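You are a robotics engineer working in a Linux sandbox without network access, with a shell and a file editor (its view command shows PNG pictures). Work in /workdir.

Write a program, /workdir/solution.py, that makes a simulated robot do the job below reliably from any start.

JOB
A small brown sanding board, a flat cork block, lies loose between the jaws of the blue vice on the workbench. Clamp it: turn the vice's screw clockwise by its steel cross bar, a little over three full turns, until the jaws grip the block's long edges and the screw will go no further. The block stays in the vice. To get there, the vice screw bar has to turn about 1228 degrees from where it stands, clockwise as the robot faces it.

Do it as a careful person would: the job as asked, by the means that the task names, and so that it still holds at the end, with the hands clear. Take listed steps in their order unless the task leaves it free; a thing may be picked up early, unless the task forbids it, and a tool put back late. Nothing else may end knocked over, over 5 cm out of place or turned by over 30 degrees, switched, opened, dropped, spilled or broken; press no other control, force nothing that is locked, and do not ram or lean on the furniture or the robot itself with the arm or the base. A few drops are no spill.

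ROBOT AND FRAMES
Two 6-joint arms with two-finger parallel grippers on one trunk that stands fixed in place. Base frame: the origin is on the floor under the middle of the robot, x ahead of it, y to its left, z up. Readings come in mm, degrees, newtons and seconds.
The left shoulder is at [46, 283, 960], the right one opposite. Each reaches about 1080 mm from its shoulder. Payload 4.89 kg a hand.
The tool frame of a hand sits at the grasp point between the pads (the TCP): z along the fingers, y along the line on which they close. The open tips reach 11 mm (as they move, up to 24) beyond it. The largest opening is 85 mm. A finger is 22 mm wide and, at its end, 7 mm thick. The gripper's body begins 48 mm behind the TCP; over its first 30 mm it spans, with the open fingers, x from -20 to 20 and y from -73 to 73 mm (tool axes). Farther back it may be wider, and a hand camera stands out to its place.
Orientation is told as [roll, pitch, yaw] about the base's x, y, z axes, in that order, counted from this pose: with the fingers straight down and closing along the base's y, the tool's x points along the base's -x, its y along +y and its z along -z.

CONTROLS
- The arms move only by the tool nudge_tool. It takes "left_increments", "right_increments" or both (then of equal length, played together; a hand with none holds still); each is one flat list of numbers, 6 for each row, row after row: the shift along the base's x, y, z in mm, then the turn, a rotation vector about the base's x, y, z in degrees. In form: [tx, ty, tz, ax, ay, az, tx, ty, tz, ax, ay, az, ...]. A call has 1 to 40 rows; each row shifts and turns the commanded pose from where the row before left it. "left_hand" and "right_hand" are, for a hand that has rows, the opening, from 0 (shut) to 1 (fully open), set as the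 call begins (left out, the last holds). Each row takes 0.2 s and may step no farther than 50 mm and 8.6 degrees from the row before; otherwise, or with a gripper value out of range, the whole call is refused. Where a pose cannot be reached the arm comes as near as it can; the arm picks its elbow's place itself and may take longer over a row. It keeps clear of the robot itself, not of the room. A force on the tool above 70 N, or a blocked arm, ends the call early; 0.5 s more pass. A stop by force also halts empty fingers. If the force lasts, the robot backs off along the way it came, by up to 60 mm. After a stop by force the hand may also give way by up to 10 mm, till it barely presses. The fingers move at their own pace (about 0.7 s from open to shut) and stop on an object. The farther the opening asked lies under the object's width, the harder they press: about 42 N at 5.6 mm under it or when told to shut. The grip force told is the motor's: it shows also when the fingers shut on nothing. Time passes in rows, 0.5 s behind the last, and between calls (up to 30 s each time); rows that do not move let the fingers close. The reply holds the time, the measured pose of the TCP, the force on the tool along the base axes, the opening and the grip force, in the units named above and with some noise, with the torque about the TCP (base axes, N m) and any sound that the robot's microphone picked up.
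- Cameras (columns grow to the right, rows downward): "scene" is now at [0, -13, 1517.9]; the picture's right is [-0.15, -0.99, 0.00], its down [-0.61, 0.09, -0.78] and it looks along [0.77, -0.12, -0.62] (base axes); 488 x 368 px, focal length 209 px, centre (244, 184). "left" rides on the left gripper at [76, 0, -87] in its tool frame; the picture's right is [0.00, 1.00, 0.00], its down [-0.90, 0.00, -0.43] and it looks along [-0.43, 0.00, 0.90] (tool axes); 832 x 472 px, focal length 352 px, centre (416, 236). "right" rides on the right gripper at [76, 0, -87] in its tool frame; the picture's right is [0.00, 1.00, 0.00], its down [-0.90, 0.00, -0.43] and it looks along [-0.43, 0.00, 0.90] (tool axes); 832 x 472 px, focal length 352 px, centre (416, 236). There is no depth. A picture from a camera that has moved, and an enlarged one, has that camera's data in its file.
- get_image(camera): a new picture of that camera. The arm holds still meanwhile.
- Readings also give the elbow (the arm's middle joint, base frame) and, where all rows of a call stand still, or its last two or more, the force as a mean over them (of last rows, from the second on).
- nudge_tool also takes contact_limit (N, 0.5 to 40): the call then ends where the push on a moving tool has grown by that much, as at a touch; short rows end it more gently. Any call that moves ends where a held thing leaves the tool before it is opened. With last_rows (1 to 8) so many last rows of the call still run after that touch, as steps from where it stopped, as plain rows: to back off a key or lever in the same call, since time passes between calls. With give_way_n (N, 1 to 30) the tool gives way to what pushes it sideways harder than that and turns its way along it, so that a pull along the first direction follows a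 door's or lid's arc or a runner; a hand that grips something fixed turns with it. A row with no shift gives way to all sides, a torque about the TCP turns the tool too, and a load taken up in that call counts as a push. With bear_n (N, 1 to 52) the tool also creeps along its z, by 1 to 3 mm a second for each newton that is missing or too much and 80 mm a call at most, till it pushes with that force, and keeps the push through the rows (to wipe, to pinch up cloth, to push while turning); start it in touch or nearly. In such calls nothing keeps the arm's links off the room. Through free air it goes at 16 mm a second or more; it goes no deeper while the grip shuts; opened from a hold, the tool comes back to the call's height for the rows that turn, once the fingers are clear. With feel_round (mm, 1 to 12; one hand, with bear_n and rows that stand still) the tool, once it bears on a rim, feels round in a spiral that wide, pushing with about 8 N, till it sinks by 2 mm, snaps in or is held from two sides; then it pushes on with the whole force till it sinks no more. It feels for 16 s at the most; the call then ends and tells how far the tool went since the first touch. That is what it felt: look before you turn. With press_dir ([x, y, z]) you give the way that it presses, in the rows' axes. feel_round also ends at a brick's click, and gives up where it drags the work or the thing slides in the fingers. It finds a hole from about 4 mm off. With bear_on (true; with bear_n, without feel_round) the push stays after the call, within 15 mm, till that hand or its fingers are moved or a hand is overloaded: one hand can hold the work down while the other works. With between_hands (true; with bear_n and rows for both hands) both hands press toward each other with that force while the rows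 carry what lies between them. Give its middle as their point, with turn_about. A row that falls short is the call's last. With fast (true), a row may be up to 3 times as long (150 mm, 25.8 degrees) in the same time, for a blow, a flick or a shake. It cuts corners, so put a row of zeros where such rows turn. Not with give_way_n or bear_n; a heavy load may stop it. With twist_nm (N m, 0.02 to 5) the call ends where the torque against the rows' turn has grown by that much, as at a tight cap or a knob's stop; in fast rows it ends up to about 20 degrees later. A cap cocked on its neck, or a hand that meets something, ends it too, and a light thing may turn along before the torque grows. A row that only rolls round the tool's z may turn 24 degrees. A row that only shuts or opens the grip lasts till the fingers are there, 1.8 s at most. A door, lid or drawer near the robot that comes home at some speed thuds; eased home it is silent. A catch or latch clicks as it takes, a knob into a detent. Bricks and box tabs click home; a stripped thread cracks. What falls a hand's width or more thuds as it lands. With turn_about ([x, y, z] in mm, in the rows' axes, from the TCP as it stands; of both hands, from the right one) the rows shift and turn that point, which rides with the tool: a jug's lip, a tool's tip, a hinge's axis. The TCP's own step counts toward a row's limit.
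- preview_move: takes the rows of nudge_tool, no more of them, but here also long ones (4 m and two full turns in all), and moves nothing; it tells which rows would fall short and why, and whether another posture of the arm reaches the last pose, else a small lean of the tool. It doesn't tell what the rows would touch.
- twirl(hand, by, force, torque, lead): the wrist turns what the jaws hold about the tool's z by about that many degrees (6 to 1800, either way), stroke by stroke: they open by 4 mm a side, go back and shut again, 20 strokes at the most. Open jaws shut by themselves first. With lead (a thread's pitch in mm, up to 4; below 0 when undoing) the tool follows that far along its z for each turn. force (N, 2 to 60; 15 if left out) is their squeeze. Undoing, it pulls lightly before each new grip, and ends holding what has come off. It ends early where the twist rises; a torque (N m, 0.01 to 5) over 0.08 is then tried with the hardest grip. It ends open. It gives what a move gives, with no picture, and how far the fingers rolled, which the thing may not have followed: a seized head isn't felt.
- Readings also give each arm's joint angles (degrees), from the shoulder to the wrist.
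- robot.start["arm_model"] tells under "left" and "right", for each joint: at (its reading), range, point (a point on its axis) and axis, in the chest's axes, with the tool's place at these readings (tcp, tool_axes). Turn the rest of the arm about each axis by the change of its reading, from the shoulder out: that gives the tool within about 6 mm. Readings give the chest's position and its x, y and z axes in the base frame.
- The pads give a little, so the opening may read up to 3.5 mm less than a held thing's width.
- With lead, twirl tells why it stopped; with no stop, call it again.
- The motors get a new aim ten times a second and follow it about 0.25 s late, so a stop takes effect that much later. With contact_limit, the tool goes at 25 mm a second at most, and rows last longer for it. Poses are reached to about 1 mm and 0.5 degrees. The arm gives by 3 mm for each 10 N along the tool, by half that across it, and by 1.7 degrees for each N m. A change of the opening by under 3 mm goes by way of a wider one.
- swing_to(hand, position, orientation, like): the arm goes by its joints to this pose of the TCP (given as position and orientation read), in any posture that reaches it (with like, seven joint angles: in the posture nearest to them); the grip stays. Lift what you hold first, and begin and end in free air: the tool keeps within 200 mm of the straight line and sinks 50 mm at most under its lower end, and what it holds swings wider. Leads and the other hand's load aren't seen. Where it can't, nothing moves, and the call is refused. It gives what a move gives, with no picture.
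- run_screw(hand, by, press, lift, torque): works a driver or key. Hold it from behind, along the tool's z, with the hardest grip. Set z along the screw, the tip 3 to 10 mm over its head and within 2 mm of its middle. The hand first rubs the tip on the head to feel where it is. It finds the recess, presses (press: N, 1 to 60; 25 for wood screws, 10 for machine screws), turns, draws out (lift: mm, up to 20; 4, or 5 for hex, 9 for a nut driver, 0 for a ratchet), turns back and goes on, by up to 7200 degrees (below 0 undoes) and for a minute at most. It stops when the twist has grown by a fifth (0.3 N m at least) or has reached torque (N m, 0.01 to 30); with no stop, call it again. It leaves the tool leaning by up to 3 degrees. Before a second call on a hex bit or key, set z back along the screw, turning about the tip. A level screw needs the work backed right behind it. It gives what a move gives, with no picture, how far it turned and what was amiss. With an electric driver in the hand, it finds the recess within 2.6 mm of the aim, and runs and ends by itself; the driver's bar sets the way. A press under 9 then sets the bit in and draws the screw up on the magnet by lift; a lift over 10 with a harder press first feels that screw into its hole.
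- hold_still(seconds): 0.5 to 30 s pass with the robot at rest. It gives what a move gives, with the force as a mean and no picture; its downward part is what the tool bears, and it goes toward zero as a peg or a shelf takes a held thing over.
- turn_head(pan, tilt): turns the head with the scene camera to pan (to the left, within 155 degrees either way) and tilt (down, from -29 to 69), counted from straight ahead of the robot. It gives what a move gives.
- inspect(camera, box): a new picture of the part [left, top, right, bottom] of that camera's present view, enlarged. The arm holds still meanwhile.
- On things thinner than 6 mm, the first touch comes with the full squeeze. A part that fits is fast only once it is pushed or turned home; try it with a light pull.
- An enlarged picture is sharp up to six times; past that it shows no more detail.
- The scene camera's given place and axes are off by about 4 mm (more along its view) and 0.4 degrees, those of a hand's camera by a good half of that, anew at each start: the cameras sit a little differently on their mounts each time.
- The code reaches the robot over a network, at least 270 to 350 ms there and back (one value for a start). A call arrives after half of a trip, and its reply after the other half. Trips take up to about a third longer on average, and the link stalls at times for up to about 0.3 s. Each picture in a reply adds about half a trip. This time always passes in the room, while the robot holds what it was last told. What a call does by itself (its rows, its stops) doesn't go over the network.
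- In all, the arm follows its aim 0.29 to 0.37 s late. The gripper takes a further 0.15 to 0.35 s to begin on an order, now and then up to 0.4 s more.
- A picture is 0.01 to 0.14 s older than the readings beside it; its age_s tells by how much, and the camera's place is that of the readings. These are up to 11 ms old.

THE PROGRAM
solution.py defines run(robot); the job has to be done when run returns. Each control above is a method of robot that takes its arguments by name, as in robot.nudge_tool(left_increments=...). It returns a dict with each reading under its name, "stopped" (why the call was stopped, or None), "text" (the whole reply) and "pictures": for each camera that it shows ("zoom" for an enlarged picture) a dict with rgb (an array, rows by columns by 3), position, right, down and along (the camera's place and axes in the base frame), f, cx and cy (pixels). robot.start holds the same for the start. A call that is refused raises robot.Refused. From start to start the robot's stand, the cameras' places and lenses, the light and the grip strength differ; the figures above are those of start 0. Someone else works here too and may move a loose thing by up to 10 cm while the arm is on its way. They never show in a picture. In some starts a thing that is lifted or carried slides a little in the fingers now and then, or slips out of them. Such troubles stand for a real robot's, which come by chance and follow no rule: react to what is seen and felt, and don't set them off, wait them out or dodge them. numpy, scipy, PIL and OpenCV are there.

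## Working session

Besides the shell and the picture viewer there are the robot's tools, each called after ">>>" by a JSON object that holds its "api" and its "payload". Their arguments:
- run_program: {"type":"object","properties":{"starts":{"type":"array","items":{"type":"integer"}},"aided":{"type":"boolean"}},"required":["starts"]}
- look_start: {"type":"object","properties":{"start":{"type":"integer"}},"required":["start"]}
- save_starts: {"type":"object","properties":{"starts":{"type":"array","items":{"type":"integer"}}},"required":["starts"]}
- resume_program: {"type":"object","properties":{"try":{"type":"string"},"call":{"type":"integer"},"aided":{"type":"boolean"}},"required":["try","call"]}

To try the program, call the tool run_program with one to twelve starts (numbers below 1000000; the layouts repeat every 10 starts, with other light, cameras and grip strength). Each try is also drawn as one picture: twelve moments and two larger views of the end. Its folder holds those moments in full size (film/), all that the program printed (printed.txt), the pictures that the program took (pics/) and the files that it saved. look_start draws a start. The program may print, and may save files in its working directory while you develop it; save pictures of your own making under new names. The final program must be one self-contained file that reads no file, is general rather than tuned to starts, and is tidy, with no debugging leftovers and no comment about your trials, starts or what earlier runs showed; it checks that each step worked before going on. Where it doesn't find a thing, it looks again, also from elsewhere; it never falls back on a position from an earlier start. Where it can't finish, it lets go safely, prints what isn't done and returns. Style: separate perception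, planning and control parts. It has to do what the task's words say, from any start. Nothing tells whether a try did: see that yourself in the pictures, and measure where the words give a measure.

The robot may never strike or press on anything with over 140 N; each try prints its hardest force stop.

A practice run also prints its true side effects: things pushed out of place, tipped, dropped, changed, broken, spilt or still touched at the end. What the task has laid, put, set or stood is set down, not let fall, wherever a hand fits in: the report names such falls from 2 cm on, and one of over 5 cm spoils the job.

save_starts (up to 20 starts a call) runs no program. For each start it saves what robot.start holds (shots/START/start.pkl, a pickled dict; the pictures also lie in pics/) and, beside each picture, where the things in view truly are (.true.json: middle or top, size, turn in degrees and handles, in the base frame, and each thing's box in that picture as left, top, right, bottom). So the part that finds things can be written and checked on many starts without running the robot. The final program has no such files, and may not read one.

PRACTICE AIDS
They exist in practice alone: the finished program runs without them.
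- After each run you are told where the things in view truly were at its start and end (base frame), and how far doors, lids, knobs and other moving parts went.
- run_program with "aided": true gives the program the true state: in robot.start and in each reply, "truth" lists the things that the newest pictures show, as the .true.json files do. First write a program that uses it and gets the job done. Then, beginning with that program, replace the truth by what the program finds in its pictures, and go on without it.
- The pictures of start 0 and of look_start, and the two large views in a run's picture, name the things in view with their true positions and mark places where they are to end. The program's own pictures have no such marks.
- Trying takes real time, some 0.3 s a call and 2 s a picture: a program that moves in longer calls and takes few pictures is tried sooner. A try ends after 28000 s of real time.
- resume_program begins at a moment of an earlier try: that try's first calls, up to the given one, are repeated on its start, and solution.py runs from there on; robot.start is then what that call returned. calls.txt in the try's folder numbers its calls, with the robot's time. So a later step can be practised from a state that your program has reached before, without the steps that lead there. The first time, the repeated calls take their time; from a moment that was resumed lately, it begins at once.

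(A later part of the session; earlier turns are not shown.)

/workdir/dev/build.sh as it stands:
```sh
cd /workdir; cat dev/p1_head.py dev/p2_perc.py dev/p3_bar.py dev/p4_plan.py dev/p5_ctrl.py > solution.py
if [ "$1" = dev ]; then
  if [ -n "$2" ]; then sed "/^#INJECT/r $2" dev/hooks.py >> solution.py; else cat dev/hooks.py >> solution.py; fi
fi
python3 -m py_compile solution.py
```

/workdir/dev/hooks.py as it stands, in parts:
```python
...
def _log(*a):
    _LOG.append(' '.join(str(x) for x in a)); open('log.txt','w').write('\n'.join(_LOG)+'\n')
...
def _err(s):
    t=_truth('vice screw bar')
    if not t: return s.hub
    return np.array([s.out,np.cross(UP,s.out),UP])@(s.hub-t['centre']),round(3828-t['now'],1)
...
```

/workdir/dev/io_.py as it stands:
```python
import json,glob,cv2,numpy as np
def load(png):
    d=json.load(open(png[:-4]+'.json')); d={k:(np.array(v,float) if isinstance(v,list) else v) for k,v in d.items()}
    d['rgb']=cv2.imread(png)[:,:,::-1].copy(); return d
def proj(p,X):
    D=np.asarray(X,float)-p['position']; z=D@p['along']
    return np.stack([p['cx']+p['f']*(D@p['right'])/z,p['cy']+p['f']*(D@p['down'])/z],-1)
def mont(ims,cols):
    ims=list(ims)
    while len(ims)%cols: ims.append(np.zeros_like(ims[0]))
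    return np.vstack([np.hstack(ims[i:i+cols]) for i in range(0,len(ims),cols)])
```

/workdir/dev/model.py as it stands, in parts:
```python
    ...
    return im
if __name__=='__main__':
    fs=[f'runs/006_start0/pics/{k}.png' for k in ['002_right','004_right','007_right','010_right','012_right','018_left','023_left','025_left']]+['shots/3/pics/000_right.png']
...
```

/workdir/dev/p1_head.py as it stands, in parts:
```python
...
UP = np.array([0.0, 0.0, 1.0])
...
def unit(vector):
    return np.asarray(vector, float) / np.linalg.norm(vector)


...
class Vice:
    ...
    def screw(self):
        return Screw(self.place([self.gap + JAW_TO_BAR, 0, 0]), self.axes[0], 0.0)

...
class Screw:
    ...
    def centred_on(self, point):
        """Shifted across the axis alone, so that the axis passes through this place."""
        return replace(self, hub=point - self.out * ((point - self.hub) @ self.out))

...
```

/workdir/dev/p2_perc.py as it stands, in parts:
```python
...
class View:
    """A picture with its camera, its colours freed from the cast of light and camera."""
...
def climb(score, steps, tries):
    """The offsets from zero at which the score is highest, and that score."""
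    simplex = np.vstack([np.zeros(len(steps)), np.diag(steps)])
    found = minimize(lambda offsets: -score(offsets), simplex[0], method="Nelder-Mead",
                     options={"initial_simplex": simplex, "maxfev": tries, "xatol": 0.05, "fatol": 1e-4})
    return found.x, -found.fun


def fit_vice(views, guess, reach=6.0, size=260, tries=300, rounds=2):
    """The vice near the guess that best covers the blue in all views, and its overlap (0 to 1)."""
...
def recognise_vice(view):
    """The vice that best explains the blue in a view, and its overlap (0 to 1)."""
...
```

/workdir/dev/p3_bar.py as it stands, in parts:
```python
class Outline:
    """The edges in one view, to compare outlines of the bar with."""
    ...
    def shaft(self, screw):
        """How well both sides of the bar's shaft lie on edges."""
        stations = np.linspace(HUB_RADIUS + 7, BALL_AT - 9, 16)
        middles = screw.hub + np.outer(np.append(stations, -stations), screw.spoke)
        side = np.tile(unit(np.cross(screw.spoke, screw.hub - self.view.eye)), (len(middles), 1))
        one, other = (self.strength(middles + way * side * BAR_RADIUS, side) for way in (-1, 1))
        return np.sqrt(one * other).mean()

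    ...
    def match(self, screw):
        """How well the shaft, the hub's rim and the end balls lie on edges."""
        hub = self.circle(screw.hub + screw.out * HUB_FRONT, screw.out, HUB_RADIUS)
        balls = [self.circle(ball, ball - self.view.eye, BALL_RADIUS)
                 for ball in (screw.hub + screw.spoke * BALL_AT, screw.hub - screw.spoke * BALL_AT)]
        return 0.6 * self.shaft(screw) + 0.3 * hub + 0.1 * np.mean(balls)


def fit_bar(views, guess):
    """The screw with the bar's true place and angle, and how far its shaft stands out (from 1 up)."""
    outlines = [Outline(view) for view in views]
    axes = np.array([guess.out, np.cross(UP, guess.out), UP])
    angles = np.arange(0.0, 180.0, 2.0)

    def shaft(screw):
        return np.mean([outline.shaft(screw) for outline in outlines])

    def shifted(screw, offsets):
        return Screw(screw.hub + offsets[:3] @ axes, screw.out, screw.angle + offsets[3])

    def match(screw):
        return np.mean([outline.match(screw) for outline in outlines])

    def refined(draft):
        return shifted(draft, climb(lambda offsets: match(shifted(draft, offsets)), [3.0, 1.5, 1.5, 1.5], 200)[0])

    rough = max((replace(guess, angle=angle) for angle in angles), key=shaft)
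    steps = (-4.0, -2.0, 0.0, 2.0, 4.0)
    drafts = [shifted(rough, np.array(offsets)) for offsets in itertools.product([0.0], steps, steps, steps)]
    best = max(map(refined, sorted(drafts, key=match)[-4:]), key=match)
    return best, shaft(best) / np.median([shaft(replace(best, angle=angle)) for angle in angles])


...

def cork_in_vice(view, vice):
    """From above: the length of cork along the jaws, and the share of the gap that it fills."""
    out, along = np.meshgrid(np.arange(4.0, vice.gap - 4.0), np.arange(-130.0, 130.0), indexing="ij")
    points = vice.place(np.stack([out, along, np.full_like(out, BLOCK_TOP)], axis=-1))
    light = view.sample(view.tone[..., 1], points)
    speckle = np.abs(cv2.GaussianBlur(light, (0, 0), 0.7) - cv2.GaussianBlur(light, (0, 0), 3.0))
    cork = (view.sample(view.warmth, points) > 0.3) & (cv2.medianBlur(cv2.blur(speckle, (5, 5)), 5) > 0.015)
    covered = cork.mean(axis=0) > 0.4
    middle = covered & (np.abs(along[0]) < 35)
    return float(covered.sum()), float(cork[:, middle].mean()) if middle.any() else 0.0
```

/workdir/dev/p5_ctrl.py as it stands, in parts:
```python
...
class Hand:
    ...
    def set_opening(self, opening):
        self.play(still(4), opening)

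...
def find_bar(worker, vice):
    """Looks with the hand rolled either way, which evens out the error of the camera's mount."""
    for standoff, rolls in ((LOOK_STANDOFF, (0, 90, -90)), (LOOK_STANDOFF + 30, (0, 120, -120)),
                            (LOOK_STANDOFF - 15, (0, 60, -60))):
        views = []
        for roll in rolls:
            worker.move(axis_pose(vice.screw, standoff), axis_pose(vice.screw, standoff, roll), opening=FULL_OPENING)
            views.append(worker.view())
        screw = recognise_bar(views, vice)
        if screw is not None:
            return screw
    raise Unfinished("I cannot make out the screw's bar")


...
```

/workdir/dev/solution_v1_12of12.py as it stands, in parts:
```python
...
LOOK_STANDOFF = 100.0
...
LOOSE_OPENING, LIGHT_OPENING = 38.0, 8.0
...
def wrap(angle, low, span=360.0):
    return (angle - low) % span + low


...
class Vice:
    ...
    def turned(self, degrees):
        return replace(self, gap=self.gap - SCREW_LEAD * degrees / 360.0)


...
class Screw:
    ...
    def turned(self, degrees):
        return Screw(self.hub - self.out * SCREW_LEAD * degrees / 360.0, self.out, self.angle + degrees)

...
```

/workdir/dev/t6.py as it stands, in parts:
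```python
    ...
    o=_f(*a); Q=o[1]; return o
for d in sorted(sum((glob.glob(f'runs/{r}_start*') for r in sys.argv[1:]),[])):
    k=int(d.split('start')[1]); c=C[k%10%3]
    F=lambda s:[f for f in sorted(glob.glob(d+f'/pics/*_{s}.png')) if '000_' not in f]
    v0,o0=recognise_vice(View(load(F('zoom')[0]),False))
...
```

View /workdir/dev/g.png

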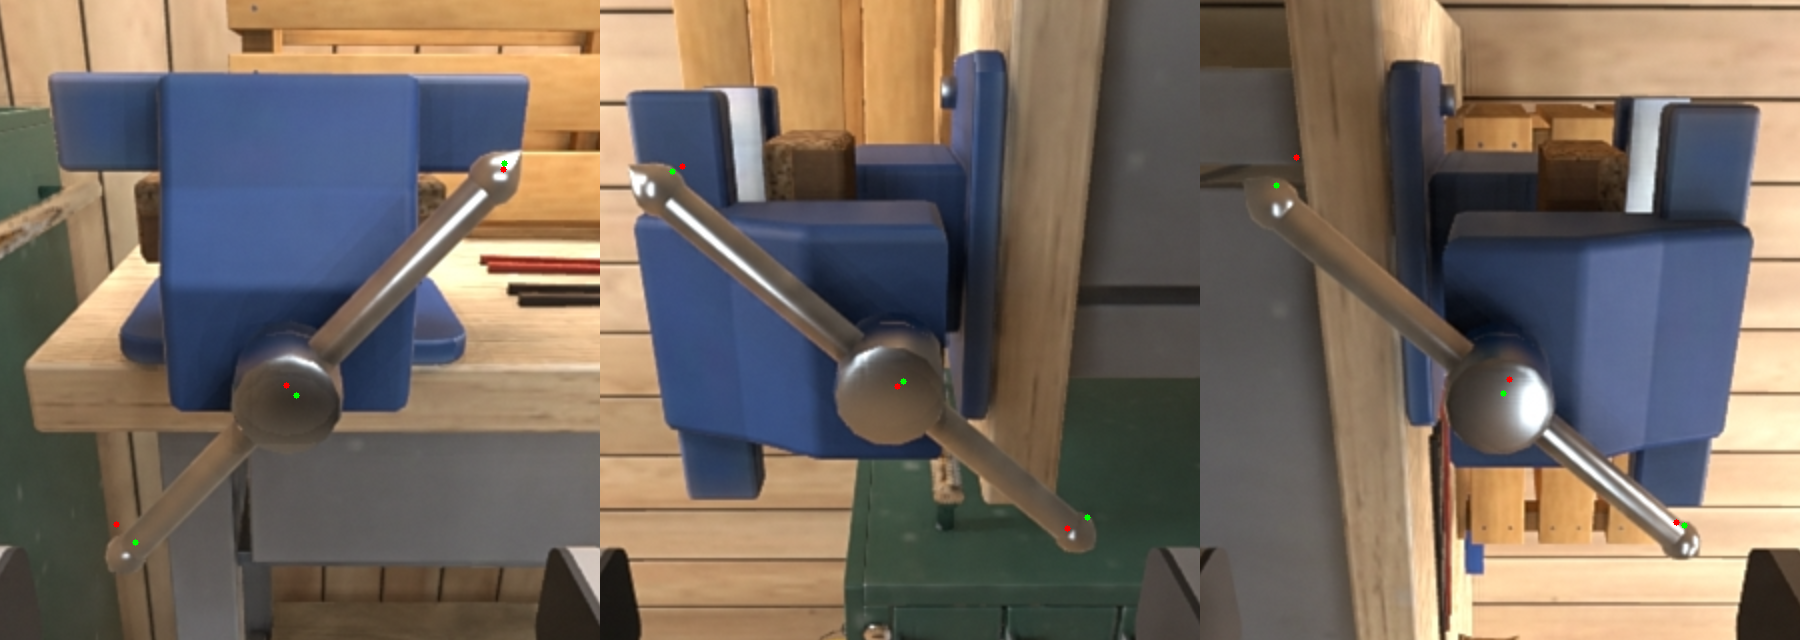

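```bash
cd /workdir && cat > dev/t7.py <<'EOF'
exec(open('dev/p1_head.py').read()+open('dev/p2_perc.py').read()+open('dev/p3_bar.py').read())
from io_ import load,mont
import glob,re,sys,pickle,os,time
from multiprocessing import Pool
np.set_printoptions(precision=1,suppress=True,linewidth=200,sign=' ',legacy='1.25')
n=unit([-1,1,0]); AX=np.array([n,np.cross(UP,n),UP])
C=[np.array([540.2,-87.7,926]),np.array([540.2,-17,926]),np.array([504.8,-52.3,926])]
def fit1(view,guess):
    outline=Outline(view)
    axes=np.array([np.cross(UP,guess.out),UP])
    angles=np.arange(0.,180.,2.)
    def shifted(screw,o): return Screw(screw.hub+np.asarray(o[:2])@axes,screw.out,screw.angle+o[2])
    def refined(d): return shifted(d,climb(lambda o:outline.match(shifted(d,o)),[1.5,1.5,1.5],100)[0])
    steps=np.arange(-7.5,8,2.5)
    drafts=[max((shifted(guess,(a,b,angle)) for angle in angles),key=outline.shaft) for a,b in itertools.product(steps,steps)]
    best=max(map(refined,sorted(drafts,key=outline.match)[-6:]),key=outline.match)
    return best,outline.shaft(best)/np.median([outline.shaft(replace(best,angle=a)) for a in angles])
def job(d):
    k=int(d.split('start')[1]); c=C[k%10%3]
    F=lambda s:[f for f in sorted(glob.glob(d+f'/pics/*_{s}.png')) if '000_' not in f]
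    cache='dev/cache_%s.pkl'%os.path.basename(d)
    if os.path.exists(cache): v1=Vice(*pickle.load(open(cache,'rb')))
    else:
        v0,o0=recognise_vice(View(load(F('zoom')[0]),False))
        v1,o1=fit_vice([View(load(f),True) for f in F('right')[:2]],v0,rounds=3); pickle.dump((v1.origin,v1.yaw,v1.gap),open(cache,'wb'))
    fr=[View(load(f),True) for f in F('left')[:3]]
    t=time.process_time()
    rough=v1.screw.centred_on(fit_vice(fr[1:],v1)[0].screw.hub)
    fits=[fit1(v,rough) for v in fr]
    hub=(fits[1][0].hub+fits[2][0].hub)/2
    return '%6d rough %s | '%(k,(AX@(rough.hub-c))[1:])+' '.join('%s %.1f q%.1f'%((AX@(s.hub-c))[1:],s.angle,q) for s,q in fits)+' | %s %.1fs'%(AX@(hub-c),time.process_time()-t)
if __name__=='__main__':
    ds=sorted(sum((glob.glob(f'runs/{r}_start*') for r in sys.argv[1:]),[]))
    with Pool(4) as p:
        for l in p.imap(job,ds): print(l)
EOF
nproc; time OMP_NUM_THREADS=1 PYTHONPATH=$PYTHONPATH:dev python3 dev/t7.py 009 010 011 014
```

```text
2
     1 rough [-0.1  0.9] | [ 2.5  1.4] 42.0 q4.5 [ 0.9  0.2] 42.0 q3.9 [-0.7  1.6] 42.2 q3.4 | [ 1.2  0.1  0.9] 8.4s
     2 rough [-0.6 -0.2] | [-0.4 -2.4] 41.9 q4.3 [-4.1  1.9] 42.3 q4.0 [ 2.4 -1.1] 42.5 q3.1 | [-3.3 -0.8  0.4] 8.4s
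     7 rough [ 0.3  1.5] | [-0.2  3.6] 41.4 q4.2 [ 3.2  2.6] 41.7 q3.7 [-3.4 -2.3] 41.7 q3.0 | [-0.4 -0.1  0.2] 8.2s
    11 rough [-0.   1.1] | [ 2.3 -0.5] 41.7 q4.1 [-2.2  0.1] 41.9 q4.0 [ 2.   1.2] 42.1 q3.4 | [-1.3 -0.1  0.6] 8.4s
    12 rough [-0.4  0.1] | [-0.  -3.7] 41.8 q4.1 [-5.7 -3.2] 42.1 q3.7 [ 1.1  0.8] 42.2 q3.2 | [-2.5 -2.3 -1.2] 8.1s
    14 rough [ 0.4  2.2] | [ 2.5  3.3] 41.9 q4.2 [ 2.6 -0.6] 42.0 q3.9 [-3.5  2.1] 42.1 q3.3 | [-1.2 -0.5  0.8] 8.1s
    16 rough [ 0.8  1.7] | [-1.1  1.7] 41.7 q4.4 [ 0.7  3.9] 41.9 q3.7 [-1. -3.] 41.8 q3.1 | [-0.6 -0.1  0.5] 8.3s
    18 rough [-0.1 -1.1] | [-1.8 -2.6] 42.1 q4.0 [-3.6  3.7] 42.0 q4.1 [ 2.7 -3.6] 42.4 q3.3 | [-2.8 -0.5  0. ] 8.2s
    19 rough [-0.9  0.8] | [-2.2  3.3] 42.0 q4.0 [ 1.7  3. ] 42.1 q4.0 [-3.1 -2. ] 42.2 q3.4 | [ 0.4 -0.7  0.5] 8.8s
     3 rough [-0.1  1.6] | [ 0.6  3.6] 41.9 q4.2 [ 2.8  1.2] 41.8 q3.8 [-3.6  0.4] 42.0 q3.1 | [ 3.  -0.4  0.8] 8.8s
     4 rough [-0.4  1.6] | [-0.2  1.9] 41.8 q4.2 [ 0.  2.] 41.9 q4.1 [-1.5 -0.2] 41.9 q3.5 | [-3.2 -0.7  0.9] 8.9s
     5 rough [-0.4  0.6] | [ 2.5 -0.8] 41.8 q3.8 [-2.4 -1.4] 42.0 q3.8 [ 1.2  1.9] 42.5 q3.4 | [-2.3 -0.6  0.3] 8.9s
     6 rough [ 0.3  0.1] | [ 1.5  0.5] 41.7 q3.7 [-0.1  1.1] 41.9 q3.6 [ 1.   0.3] 42.2 q3.1 | [-3.2  0.4  0.7] 8.6s
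     8 rough [ 0.3  0.7] | [-0.1  0.1] 41.8 q4.5 [-0.4  1.8] 41.8 q3.9 [ 0.  -0.4] 41.8 q3.5 | [-1.4 -0.2  0.7] 8.7s
     9 rough [ 0.7  2.5] | [ 3.5  2.7] 41.7 q4.2 [ 1.  -1.1] 42.0 q3.7 [-1.4  3.4] 41.9 q3.6 | [-0.6 -0.2  1.1] 8.7s
   100 rough [-0.4  1.5] | [ 0.9  1.7] 41.8 q3.8 [-0.7  1.8] 41.9 q3.9 [ 0.2  1.4] 42.3 q3.1 | [-0.3 -0.2  1.6] 8.8s
   101 rough [-0.5 -0.3] | [ 0.6 -0.8] 41.8 q3.7 [-1.8  2.1] 42.0 q3.8 [ 1.6 -2. ] 42.3 q3.0 | [ 0.1 -0.1  0.1] 8.3s
   102 rough [ 0.5  1. ] | [ 2.2  2.4] 41.5 q4.3 [ 2.2  0.1] 41.6 q3.7 [-2.5  0.1] 42.0 q3.1 | [ 1.2 -0.1  0.1] 8.6s
   103 rough [-0.5  0.6] | [ 1.7 -1.6] 41.8 q4.1 [-3.   1.1] 41.9 q3.6 [ 3.2  0.3] 42.3 q3.2 | [-0.1  0.1  0.7] 8.5s
   104 rough [-0.2 -0.6] | [ 0.1 -2.3] 42.1 q4.0 [-3.6  1.9] 42.3 q3.6 [ 2.2 -1.4] 42.3 q3.4 | [ 0.5 -0.7  0.3] 8.6s
   105 rough [ 0.9  0.9] | [ 1.4 -0.9] 41.8 q4.1 [-2.   1.3] 42.1 q3.8 [ 2.8 -0. ] 42.7 q3.4 | [-1.8  0.4  0.7] 8.4s
  2000 rough [-0.9 -0.1] | [ 1.  -1.7] 41.7 q4.2 [-3.6  1. ] 42.0 q3.9 [ 2.6  1. ] 42.2 q3.2 | [-3.2 -0.5  1. ] 8.3s
  2001 rough [ 0.1  1.4] | [ 4.1 -0.4] 41.9 q4.2 [-1.4 -2.1] 42.0 q3.8 [ 0.8  2.5] 42.5 q3.4 | [-3.6 -0.3  0.2] 8.6s
  2002 rough [-0.3  1.5] | [-0.9 -0.1] 42.0 q4.0 [ 1.4  0.8] 42.2 q3.6 [-2.4 -0.1] 42.4 q3.2 | [-0.2 -0.5  0.4] 8.2s
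  2003 rough [ 0.   0.9] | [ 1.2 -0.3] 41.8 q3.7 [-0.7 -0.7] 41.9 q3.8 [-0.4  1.4] 42.1 q3.2 | [-1.7 -0.6  0.3] 8.3s
  2004 rough [ 0.3  0.8] | [ 1.9  0.8] 41.6 q4.4 [-0.6  1.2] 41.8 q3.9 [ 0.3  1. ] 41.9 q3.1 | [-1.8 -0.1  1.1] 8.4s
  2005 rough [ 0.3  0.9] | [ 3.3 -0.8] 41.5 q3.9 [-1.3 -2. ] 41.9 q3.8 [ 0.8  2. ] 42.2 q3.4 | [-0.8 -0.3  0. ] 8.1s
  2006 rough [ 0.1  1. ] | [ 1.6 -0.1] 41.6 q4.1 [-1.  1.] 41.8 q3.7 [ 1.4  1.3] 41.9 q3.4 | [-1.8  0.2  1.1] 8.2s
  2007 rough [ 0.4  0.2] | [ 0.2 -0.5] 41.6 q4.4 [-1.5  3.1] 42.0 q3.5 [ 1.3 -2.4] 42.1 q3.2 | [-1.  -0.1  0.4] 7.8s
  2008 rough [-0.1 -0.3] | [ 1.8 -3.7] 41.5 q4.3 [-4.  -0.5] 41.8 q3.7 [ 3.9  1.5] 41.8 q3.4 | [-4.  -0.   0.5] 8.0s
  2009 rough [-0.7  0.5] | [-2.2 -4. ] 41.9 q4.0 [-5.8  4.3] 42.2 q3.9 [ 5.7 -1.2] 42.4 q3.5 | [-3.  -0.   1.5] 8.0s
 31415 rough [ 0.2  0.9] | [ 2.2 -0.8] 41.8 q4.1 [-1.6  0.3] 42.0 q3.7 [ 2.2  1.5] 42.4 q3.3 | [-2.3  0.3  0.9] 8.1s
777771 rough [ 0.3  1.3] | [-1.5  1.8] 41.9 q3.6 [ 1.4  2.7] 42.1 q3.7 [-1.6 -1.5] 42.4 q3.2 | [ 1.1 -0.1  0.6] 7.3s
real	3m9.951s
user	6m5.167s
sys	0m5.433s
```

```bash
cd /workdir && python3 - <<'EOF'
def sub(f,old,new):
    s=open(f).read(); assert s.count(old)==1,(f,old,s.count(old)); open(f,'w').write(s.replace(old,new))
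s=open('dev/p3_bar.py').read()
old=s[s.index("def fit_bar("):s.index("def cork_in_vice")]
new='''def fit_bar(view, guess):
    """The screw near the guess as one view shows it, and how far its shaft stands out (from 1 up)."""
    outline = Outline(view)
    across = np.array([np.cross(UP, guess.out), UP])
    angles = np.arange(0.0, 180.0, 2.0)

    def shifted(screw, offsets):
        return Screw(screw.hub + offsets[:2] @ across, screw.out, screw.angle + offsets[2])

    def drafted(place):
        return max((shifted(guess, np.append(place, angle)) for angle in angles), key=outline.shaft)

    def refined(draft):
        return shifted(draft, climb(lambda offsets: outline.match(shifted(draft, offsets)), [1.5] * 3, 100)[0])

    drafts = sorted(map(drafted, itertools.product(np.linspace(-7.5, 7.5, 7), repeat=2)), key=outline.match)
    best = max(map(refined, drafts[-6:]), key=outline.match)
    return best, outline.shaft(best) / np.median([outline.shaft(replace(best, angle=angle)) for angle in angles])


def recognise_bar(views, vice):
    """The screw in two views from the front, or None. These tell depth badly, so that stays the vice's."""
    rough = vice.screw.centred_on(fit_vice(views, vice)[0].screw.hub)
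    (one, other), contrasts = zip(*(fit_bar(view, rough) for view in views))
    difference = wrap(other.angle - one.angle, -90.0, 180.0)
    if min(contrasts) < 2.0 or abs(difference) > 4.0:
        return None
    return Screw((one.hub + other.hub) / 2, one.out, one.angle + difference / 2)


'''
open('dev/p3_bar.py','w').write(s.replace(old,new))
sub('dev/p5_ctrl.py','''    """Looks with the hand rolled either way, which evens out the error of the camera's mount."""
    for standoff, rolls in ((LOOK_STANDOFF, (0, 90, -90)), (LOOK_STANDOFF + 30, (0, 120, -120)),
                            (LOOK_STANDOFF - 15, (0, 60, -60))):
        views = []
        for roll in rolls:
''','''    """Looks twice, half a roll apart, which cancels the error of the camera's mount; else again from elsewhere."""
    for standoff, first_roll in ((LOOK_STANDOFF, 90.0), (LOOK_STANDOFF + 30, 60.0), (LOOK_STANDOFF - 15, 120.0)):
        views = []
        for roll in (first_roll, first_roll - 180.0):
''')
EOF
cat > dev/inj3.py <<'EOF'
# faults: the first two looks at the bar fail; the grip is lost at several angles
_N={}
def _n(k): _N[k]=_N.get(k,0)+1; return _N[k]
_rb=recognise_bar
def recognise_bar(views,vice):
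    k=_n('rb'); s=_rb(views,vice); _log('  real bar',None if s is None else (_err(s),round(s.angle,1)))
    return None if k<=2 else s
_w=wind
def wind(hand,screw):
    global STROKE_TO
    k=_n('w')
    early={1:0.,2:89.,4:-45.,6:-10.}.get(k)
    if early is None or early<=screw.angle+5: return _w(hand,screw)
    STROKE_TO=early; o=_w(hand,screw); STROKE_TO=90.
    hand.set_opening(LOOSE_OPENING); return o[0].turned(20),True
EOF
sh dev/build.sh dev dev/inj3.py
```

```text
(no output)
```

>>> {"api": "run_program", "payload": {"starts": [2005,2009,777771], "aided": true}}

```text
start 2005: the program ran to its end; ended at 416 s after 118 calls; force stops 0; side effects: none; picture: runs/016_start2005/film.png
truly, at the start (base frame, mm): vice screw bar middle [505.0, -52.0, 926.0], turned to 3828.0 degrees (shut 0.0, open 200.0); sanding block middle [579.0, -127.0, 957.0], turned 45.0 degrees; vice jaw middle [558.0, -105.0, 950.0], slid to 63.8 (shut 0.0, open 80.0); black chopstick middle [493.0, -395.0, 883.0], turned -133.0 degrees; black chopstick middle [509.0, -410.0, 883.0], turned -134.0 degrees; red chopstick middle [543.0, -444.0, 883.0], turned -137.0 degrees; red chopstick middle [559.0, -460.0, 883.0], turned -138.0 degrees; wooden crate middle [792.0, -552.0, 985.0], turned -135.0 degrees
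truly, at the end (base frame, mm): vice screw bar middle [519.0, -67.0, 926.0], turned to 2609.7 degrees (shut 0.0, open 200.0); sanding block middle [587.0, -135.0, 957.0], turned 45.0 degrees; vice jaw middle [572.0, -120.0, 950.0], slid to 43.5 (shut 0.0, open 80.0); black chopstick middle [493.0, -395.0, 883.0], turned -133.0 degrees; black chopstick middle [509.0, -410.0, 883.0], turned -134.0 degrees; red chopstick middle [543.0, -444.0, 883.0], turned -137.0 degrees; red chopstick middle [559.0, -460.0, 883.0], turned -138.0 degrees
truly, parts that move: vice screw bar turns from 0 (shut) to 200 (open) degrees: 3828 at the start, 2609.7 to 3828 on the way, 2609.7 at the end; vice jaw slides from 0 (shut) to 80 (open) mm: 63.8 at the start, 43.5 to 63.8 on the way, 43.5 at the end
Done: the screw came tight after 1219 degrees, and the jaws, 63 mm apart, hold the block.

start 2009: the program ran to its end; ended at 410 s after 118 calls; force stops 0; side effects: none; picture: runs/016_start2009/film.png
truly, at the start (base frame, mm): vice screw bar middle [540.0, -88.0, 926.0], turned to 3828.0 degrees (shut 0.0, open 200.0); sanding block middle [614.0, -162.0, 957.0], turned 45.0 degrees; vice jaw middle [593.0, -141.0, 950.0], slid to 63.8 (shut 0.0, open 80.0); black chopstick middle [529.0, -430.0, 883.0], turned -133.0 degrees; black chopstick middle [544.0, -446.0, 883.0], turned -134.0 degrees; red chopstick middle [578.0, -480.0, 883.0], turned -137.0 degrees; red chopstick middle [594.0, -495.0, 883.0], turned -138.0 degrees; wooden crate middle [827.0, -587.0, 985.0], turned -135.0 degrees
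truly, at the end (base frame, mm): vice screw bar middle [555.0, -102.0, 926.0], turned to 2609.5 degrees (shut 0.0, open 200.0); sanding block middle [622.0, -170.0, 957.0], turned 45.0 degrees; vice jaw middle [607.0, -155.0, 950.0], slid to 43.5 (shut 0.0, open 80.0); black chopstick middle [529.0, -430.0, 883.0], turned -133.0 degrees; black chopstick middle [544.0, -446.0, 883.0], turned -134.0 degrees; red chopstick middle [578.0, -480.0, 883.0], turned -137.0 degrees; red chopstick middle [594.0, -495.0, 883.0], turned -138.0 degrees
truly, parts that move: vice screw bar turns from 0 (shut) to 200 (open) degrees: 3828 at the start, 2609.5 to 3828 on the way, 2609.5 at the end; vice jaw slides from 0 (shut) to 80 (open) mm: 63.8 at the start, 43.5 to 63.8 on the way, 43.5 at the end
Done: the screw came tight after 1219 degrees, and the jaws, 63 mm apart, hold the block.

start 777771: the program ran to its end; ended at 399 s after 118 calls; force stops 0; side effects: none; picture: runs/016_start777771/film.png
truly, at the start (base frame, mm): vice screw bar middle [540.0, -17.0, 926.0], turned to 3828.0 degrees (shut 0.0, open 200.0); sanding block middle [614.0, -91.0, 957.0], turned 45.0 degrees; vice jaw middle [593.0, -70.0, 950.0], slid to 63.8 (shut 0.0, open 80.0); black chopstick middle [529.0, -359.0, 883.0], turned -133.0 degrees; black chopstick middle [544.0, -375.0, 883.0], turned -134.0 degrees; red chopstick middle [578.0, -409.0, 883.0], turned -137.0 degrees; red chopstick middle [594.0, -424.0, 883.0], turned -138.0 degrees
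truly, at the end (base frame, mm): vice screw bar middle [555.0, -31.0, 926.0], turned to 2609.5 degrees (shut 0.0, open 200.0); sanding block middle [622.0, -99.0, 957.0], turned 45.0 degrees; vice jaw middle [607.0, -84.0, 950.0], slid to 43.5 (shut 0.0, open 80.0); black chopstick middle [529.0, -359.0, 883.0], turned -133.0 degrees; black chopstick middle [544.0, -375.0, 883.0], turned -134.0 degrees; red chopstick middle [578.0, -409.0, 883.0], turned -137.0 degrees; red chopstick middle [594.0, -424.0, 883.0], turned -138.0 degrees
truly, parts that move: vice screw bar turns from 0 (shut) to 200 (open) degrees: 3828 at the start, 2609.5 to 3828 on the way, 2609.5 at the end; vice jaw slides from 0 (shut) to 80 (open) mm: 63.8 at the start, 43.5 to 63.8 on the way, 43.5 at the end
Done: the screw came tight after 1219 degrees, and the jaws, 63 mm apart, hold the block.
```

```bash
cd /workdir; for s in 2005 2009 777771; do echo == $s; grep -E "real bar|fit_bar|STOP|push_tight" runs/016_start$s/log.txt | sed 's/array//g' | cut -c1-110; done; tail -5 solution.py
```

```text
== 2005
  30.4 fit_bar ((([-1. , -1.1, -1.8]), 0.0), 41.9, 3.85)
  30.4 fit_bar ((([-1. ,  1.6,  2.7]), 0.0), 42.0, 3.25)
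  real bar ((([-1. ,  0.3,  0.5]), 0.0), 41.9)
  49.9 fit_bar ((([-1. ,  1.4, -2.3]), 0.0), 41.6, 3.46)
  49.9 fit_bar ((([-1. , -0.2,  2.3]), 0.0), 42.0, 3.54)
  real bar ((([-1. ,  0.6,  0. ]), 0.0), 41.8)
  71.9 fit_bar ((([-1. , -2.4, -0.4]), 0.0), 42.0, 4.33)
  71.9 fit_bar ((([-1. ,  3.6,  2.4]), 0.0), 42.0, 3.23)
  real bar ((([-1. ,  0.6,  1. ]), 0.0), 42.0)
 115.4 fit_bar ((([-0.8, -1.6, -1.8]), 138.5), 0.3, 3.52)
 115.4 fit_bar ((([-0.8,  2.6,  3. ]), 138.5), 0.6, 3.31)
  real bar ((([-0.8,  0.5,  0.6]), 138.5), 0.5)
 155.6 fit_bar ((([-0.9, -0.2, -2.3]), 227.8), 89.6, 4.01)
 155.6 fit_bar ((([-0.9,  1.6,  3.1]), 227.8), 89.7, 3.83)
  real bar ((([-0.9,  0.7,  0.4]), 227.8), 89.6)
 222.5 fit_bar ((([-1.1, -2.1, -2.7]), 452.8), 134.5, 4.57)
 222.5 fit_bar ((([-1.1,  1.2,  4.2]), 452.8), 134.5, 3.98)
  real bar ((([-1.1, -0.4,  0.8]), 452.8), 134.5)
 285.5 fit_bar ((([-1.1, -1.3, -2.2]), 667.5), 169.2, 3.31)
 285.5 fit_bar ((([-1.1,  2.4,  2.7]), 667.5), 169.1, 3.2)
  real bar ((([-1.1,  0.5,  0.3]), 667.5), 169.2)
STOP stopped in row 14 (left hand): the force on the tool changed by as much as was asked; the 
 408.7 push_tight (1.0, True, (([-1.2, -0.1, -0.2]), 1218.3), (84.8, 0.0, ([0.2, 0.4, 0.5])))
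== 2009
  29.2 fit_bar ((([-2.9, -6.5,  3.9]), 0.0), 42.2, 3.94)
  29.2 fit_bar ((([-2.9,  5.2, -1.7]), 0.0), 42.6, 3.39)
  real bar ((([-2.9, -0.7,  1.1]), 0.0), 42.4)
  47.3 fit_bar ((([-2.9, -5.8,  1.4]), 0.0), 42.0, 3.77)
  47.3 fit_bar ((([-2.9,  5.3,  0.6]), 0.0), 42.3, 3.51)
  real bar ((([-2.9, -0.3,  1. ]), 0.0), 42.2)
  67.5 fit_bar ((([-2.9, -5.1,  6.4]), 0.0), 42.2, 4.27)
  67.5 fit_bar ((([-2.9,  3.7, -4.1]), 0.0), 42.5, 3.36)
  real bar ((([-2.9, -0.7,  1.1]), 0.0), 42.3)
 111.7 fit_bar ((([-3.4, -5.9,  3.8]), 138.0), -0.1, 3.53)
 111.7 fit_bar ((([-3.4,  5.7, -1.3]), 138.0), -0.2, 3.54)
  real bar ((([-3.4, -0.1,  1.2]), 138.0), -0.1)
 152.1 fit_bar ((([-3.4, -5.3,  4. ]), 225.0), 87.2, 3.96)
 152.1 fit_bar ((([-3.4,  6.4, -1.6]), 225.0), 86.9, 4.14)
  real bar ((([-3.4,  0.6,  1.2]), 225.0), 87.1)
 218.4 fit_bar ((([-3. , -6. ,  3.8]), 454.0), 135.8, 4.72)
 218.4 fit_bar ((([-3. ,  6.1, -0.6]), 454.0), 136.0, 4.09)
  real bar ((([-3. ,  0.1,  1.6]), 454.0), 135.9)
 281.8 fit_bar ((([-3. , -6.3,  3.8]), 666.7), 168.4, 3.46)
 281.8 fit_bar ((([-3. ,  5.2, -0.9]), 666.7), 168.6, 3.44)
  real bar ((([-3. , -0.6,  1.5]), 666.7), 168.5)
STOP stopped in row 14 (left hand): the force on the tool changed by as much as was asked; the 
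 402.2 push_tight (1.5, True, (([-3. ,  0.1,  1.6]), 1218.5), (85.3, 0.0, ([0.3, 0.1, 0.1])))
== 777771
  27.6 fit_bar ((([1. , 1.4, 2.9]), 0.0), 42.2, 3.86)
  27.6 fit_bar ((([ 1. , -1.5, -1.4]), 0.0), 42.2, 3.19)
  real bar ((([ 1. , -0.1,  0.8]), 0.0), 42.2)
  46.7 fit_bar ((([1. , 1.3, 3.9]), 0.0), 41.9, 3.44)
  46.7 fit_bar ((([ 1. , -0.4, -2.3]), 0.0), 42.2, 3.52)
  real bar ((([1. , 0.5, 0.8]), 0.0), 42.1)
  67.9 fit_bar ((([1. , 1.5, 2.1]), 0.0), 42.4, 4.23)
  67.9 fit_bar ((([ 1. , -2.5, -0.6]), 0.0), 42.2, 3.37)
  real bar ((([ 1. , -0.5,  0.8]), 0.0), 42.3)
 110.5 fit_bar ((([1.2, 1. , 3.2]), 136.9), -1.2, 3.48)
 110.5 fit_bar ((([ 1.2, -1.3, -2. ]), 136.9), -0.8, 3.2)
  real bar ((([ 1.2, -0.2,  0.6]), 136.9), -1.0)
 149.3 fit_bar ((([1.2, 1.6, 2.7]), 227.6), 89.7, 3.84)
 149.3 fit_bar ((([ 1.2, -2.8, -1.2]), 227.6), 89.5, 3.61)
  real bar ((([ 1.2, -0.6,  0.7]), 227.6), 89.6)
 212.8 fit_bar ((([0.9, 2.8, 1.6]), 453.9), 135.8, 3.98)
 212.8 fit_bar ((([ 0.9, -1.4, -0.3]), 453.9), 135.8, 3.53)
  real bar ((([0.9, 0.7, 0.6]), 453.9), 135.8)
 273.0 fit_bar ((([0.9, 1.1, 2. ]), 667.1), 168.7, 3.39)
 273.0 fit_bar ((([ 0.9, -1.2, -2.1]), 667.1), 169.0, 3.23)
  real bar ((([ 0.9, -0.1, -0. ]), 667.1), 168.9)
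STOP stopped in row 14 (left hand): the force on the tool changed by as much as was asked; the 
 392.4 push_tight (1.2, True, (([ 0.9,  0.6, -0.3]), 1218.5), (85.0, 0.0, ([ 0.4, -0.4, -0.6])))
def _pl(h,rows,opening=None,**k):
    ok=_p(h,rows,opening,**k)
    if not ok: _log('STOP',h.rig.readings['stopped'][:90])
    return ok
Hand.play=_pl
```

```bash
cd /workdir && sh dev/build.sh && md5sum solution.py && awk 'length>120{print FNR": "length}' solution.py; grep -nE "dev only|_log|truth|open\(|INJECT" solution.py; sed -n '/^class Outline/,/^def cork_in_vice/p' solution.py | tail -45; sed -n '/^def find_bar/,/^def turn_until/p' solution.py; tail -8 solution.py
```

```text
c3513868c3474edf6f886c831a6e26e9  solution.py
        """How well this circle lies on edges."""
        first = unit(np.cross(normal, UP))
        phases = np.linspace(0, 2 * np.pi, 32, endpoint=False)
        outward = np.outer(np.cos(phases), first) + np.outer(np.sin(phases), unit(np.cross(normal, first)))
        return self.strength(centre + outward * radius, outward).mean()

    def match(self, screw):
        """How well the shaft, the hub's rim and the end balls lie on edges."""
        hub = self.circle(screw.hub + screw.out * HUB_FRONT, screw.out, HUB_RADIUS)
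        balls = [self.circle(ball, ball - self.view.eye, BALL_RADIUS)
                 for ball in (screw.hub + screw.spoke * BALL_AT, screw.hub - screw.spoke * BALL_AT)]
        return 0.6 * self.shaft(screw) + 0.3 * hub + 0.1 * np.mean(balls)


def fit_bar(view, guess):
    """The screw near the guess as one view shows it, and how far its shaft stands out (from 1 up)."""
    outline = Outline(view)
    across = np.array([np.cross(UP, guess.out), UP])
    angles = np.arange(0.0, 180.0, 2.0)

    def shifted(screw, offsets):
        return Screw(screw.hub + offsets[:2] @ across, screw.out, screw.angle + offsets[2])

    def drafted(place):
        return max((shifted(guess, np.append(place, angle)) for angle in angles), key=outline.shaft)

    def refined(draft):
        return shifted(draft, climb(lambda offsets: outline.match(shifted(draft, offsets)), [1.5] * 3, 100)[0])

    drafts = sorted(map(drafted, itertools.product(np.linspace(-7.5, 7.5, 7), repeat=2)), key=outline.match)
    best = max(map(refined, drafts[-6:]), key=outline.match)
    return best, outline.shaft(best) / np.median([outline.shaft(replace(best, angle=angle)) for angle in angles])


def recognise_bar(views, vice):
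    """The screw in two views from the front, or None. These tell depth badly, so that stays the vice's."""
    rough = vice.screw.centred_on(fit_vice(views, vice)[0].screw.hub)
    (one, other), contrasts = zip(*(fit_bar(view, rough) for view in views))
    difference = wrap(other.angle - one.angle, -90.0, 180.0)
    if min(contrasts) < 2.0 or abs(difference) > 4.0:
        return None
    return Screw((one.hub + other.hub) / 2, one.out, one.angle + difference / 2)


def cork_in_vice(view, vice):
def find_bar(worker, vice):
    """Looks twice, half a roll apart, which cancels the error of the camera's mount; else again from elsewhere."""
    for standoff, first_roll in ((LOOK_STANDOFF, 90.0), (LOOK_STANDOFF + 30, 60.0), (LOOK_STANDOFF - 15, 120.0)):
        views = []
        for roll in (first_roll, first_roll - 180.0):
            worker.move(axis_pose(vice.screw, standoff), axis_pose(vice.screw, standoff, roll), opening=FULL_OPENING)
            views.append(worker.view())
        screw = recognise_bar(views, vice)
        if screw is not None:
            return screw
    raise Unfinished("I cannot make out the screw's bar")


def turn_until_tight(worker, vice):
        screw, turned = turn_until_tight(worker, vice)
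        at_bar = None
        worker.move(axis_pose(screw, LOOK_STANDOFF), facing_pose(screw), opening=FULL_OPENING)
        confirm_clamped(watcher, vice, turned)
    except (Unfinished, robot.Refused) as reason:
        print(f"The block is not known to be clamped: {reason}.")
        if at_bar:
            at_bar.let_go()
```

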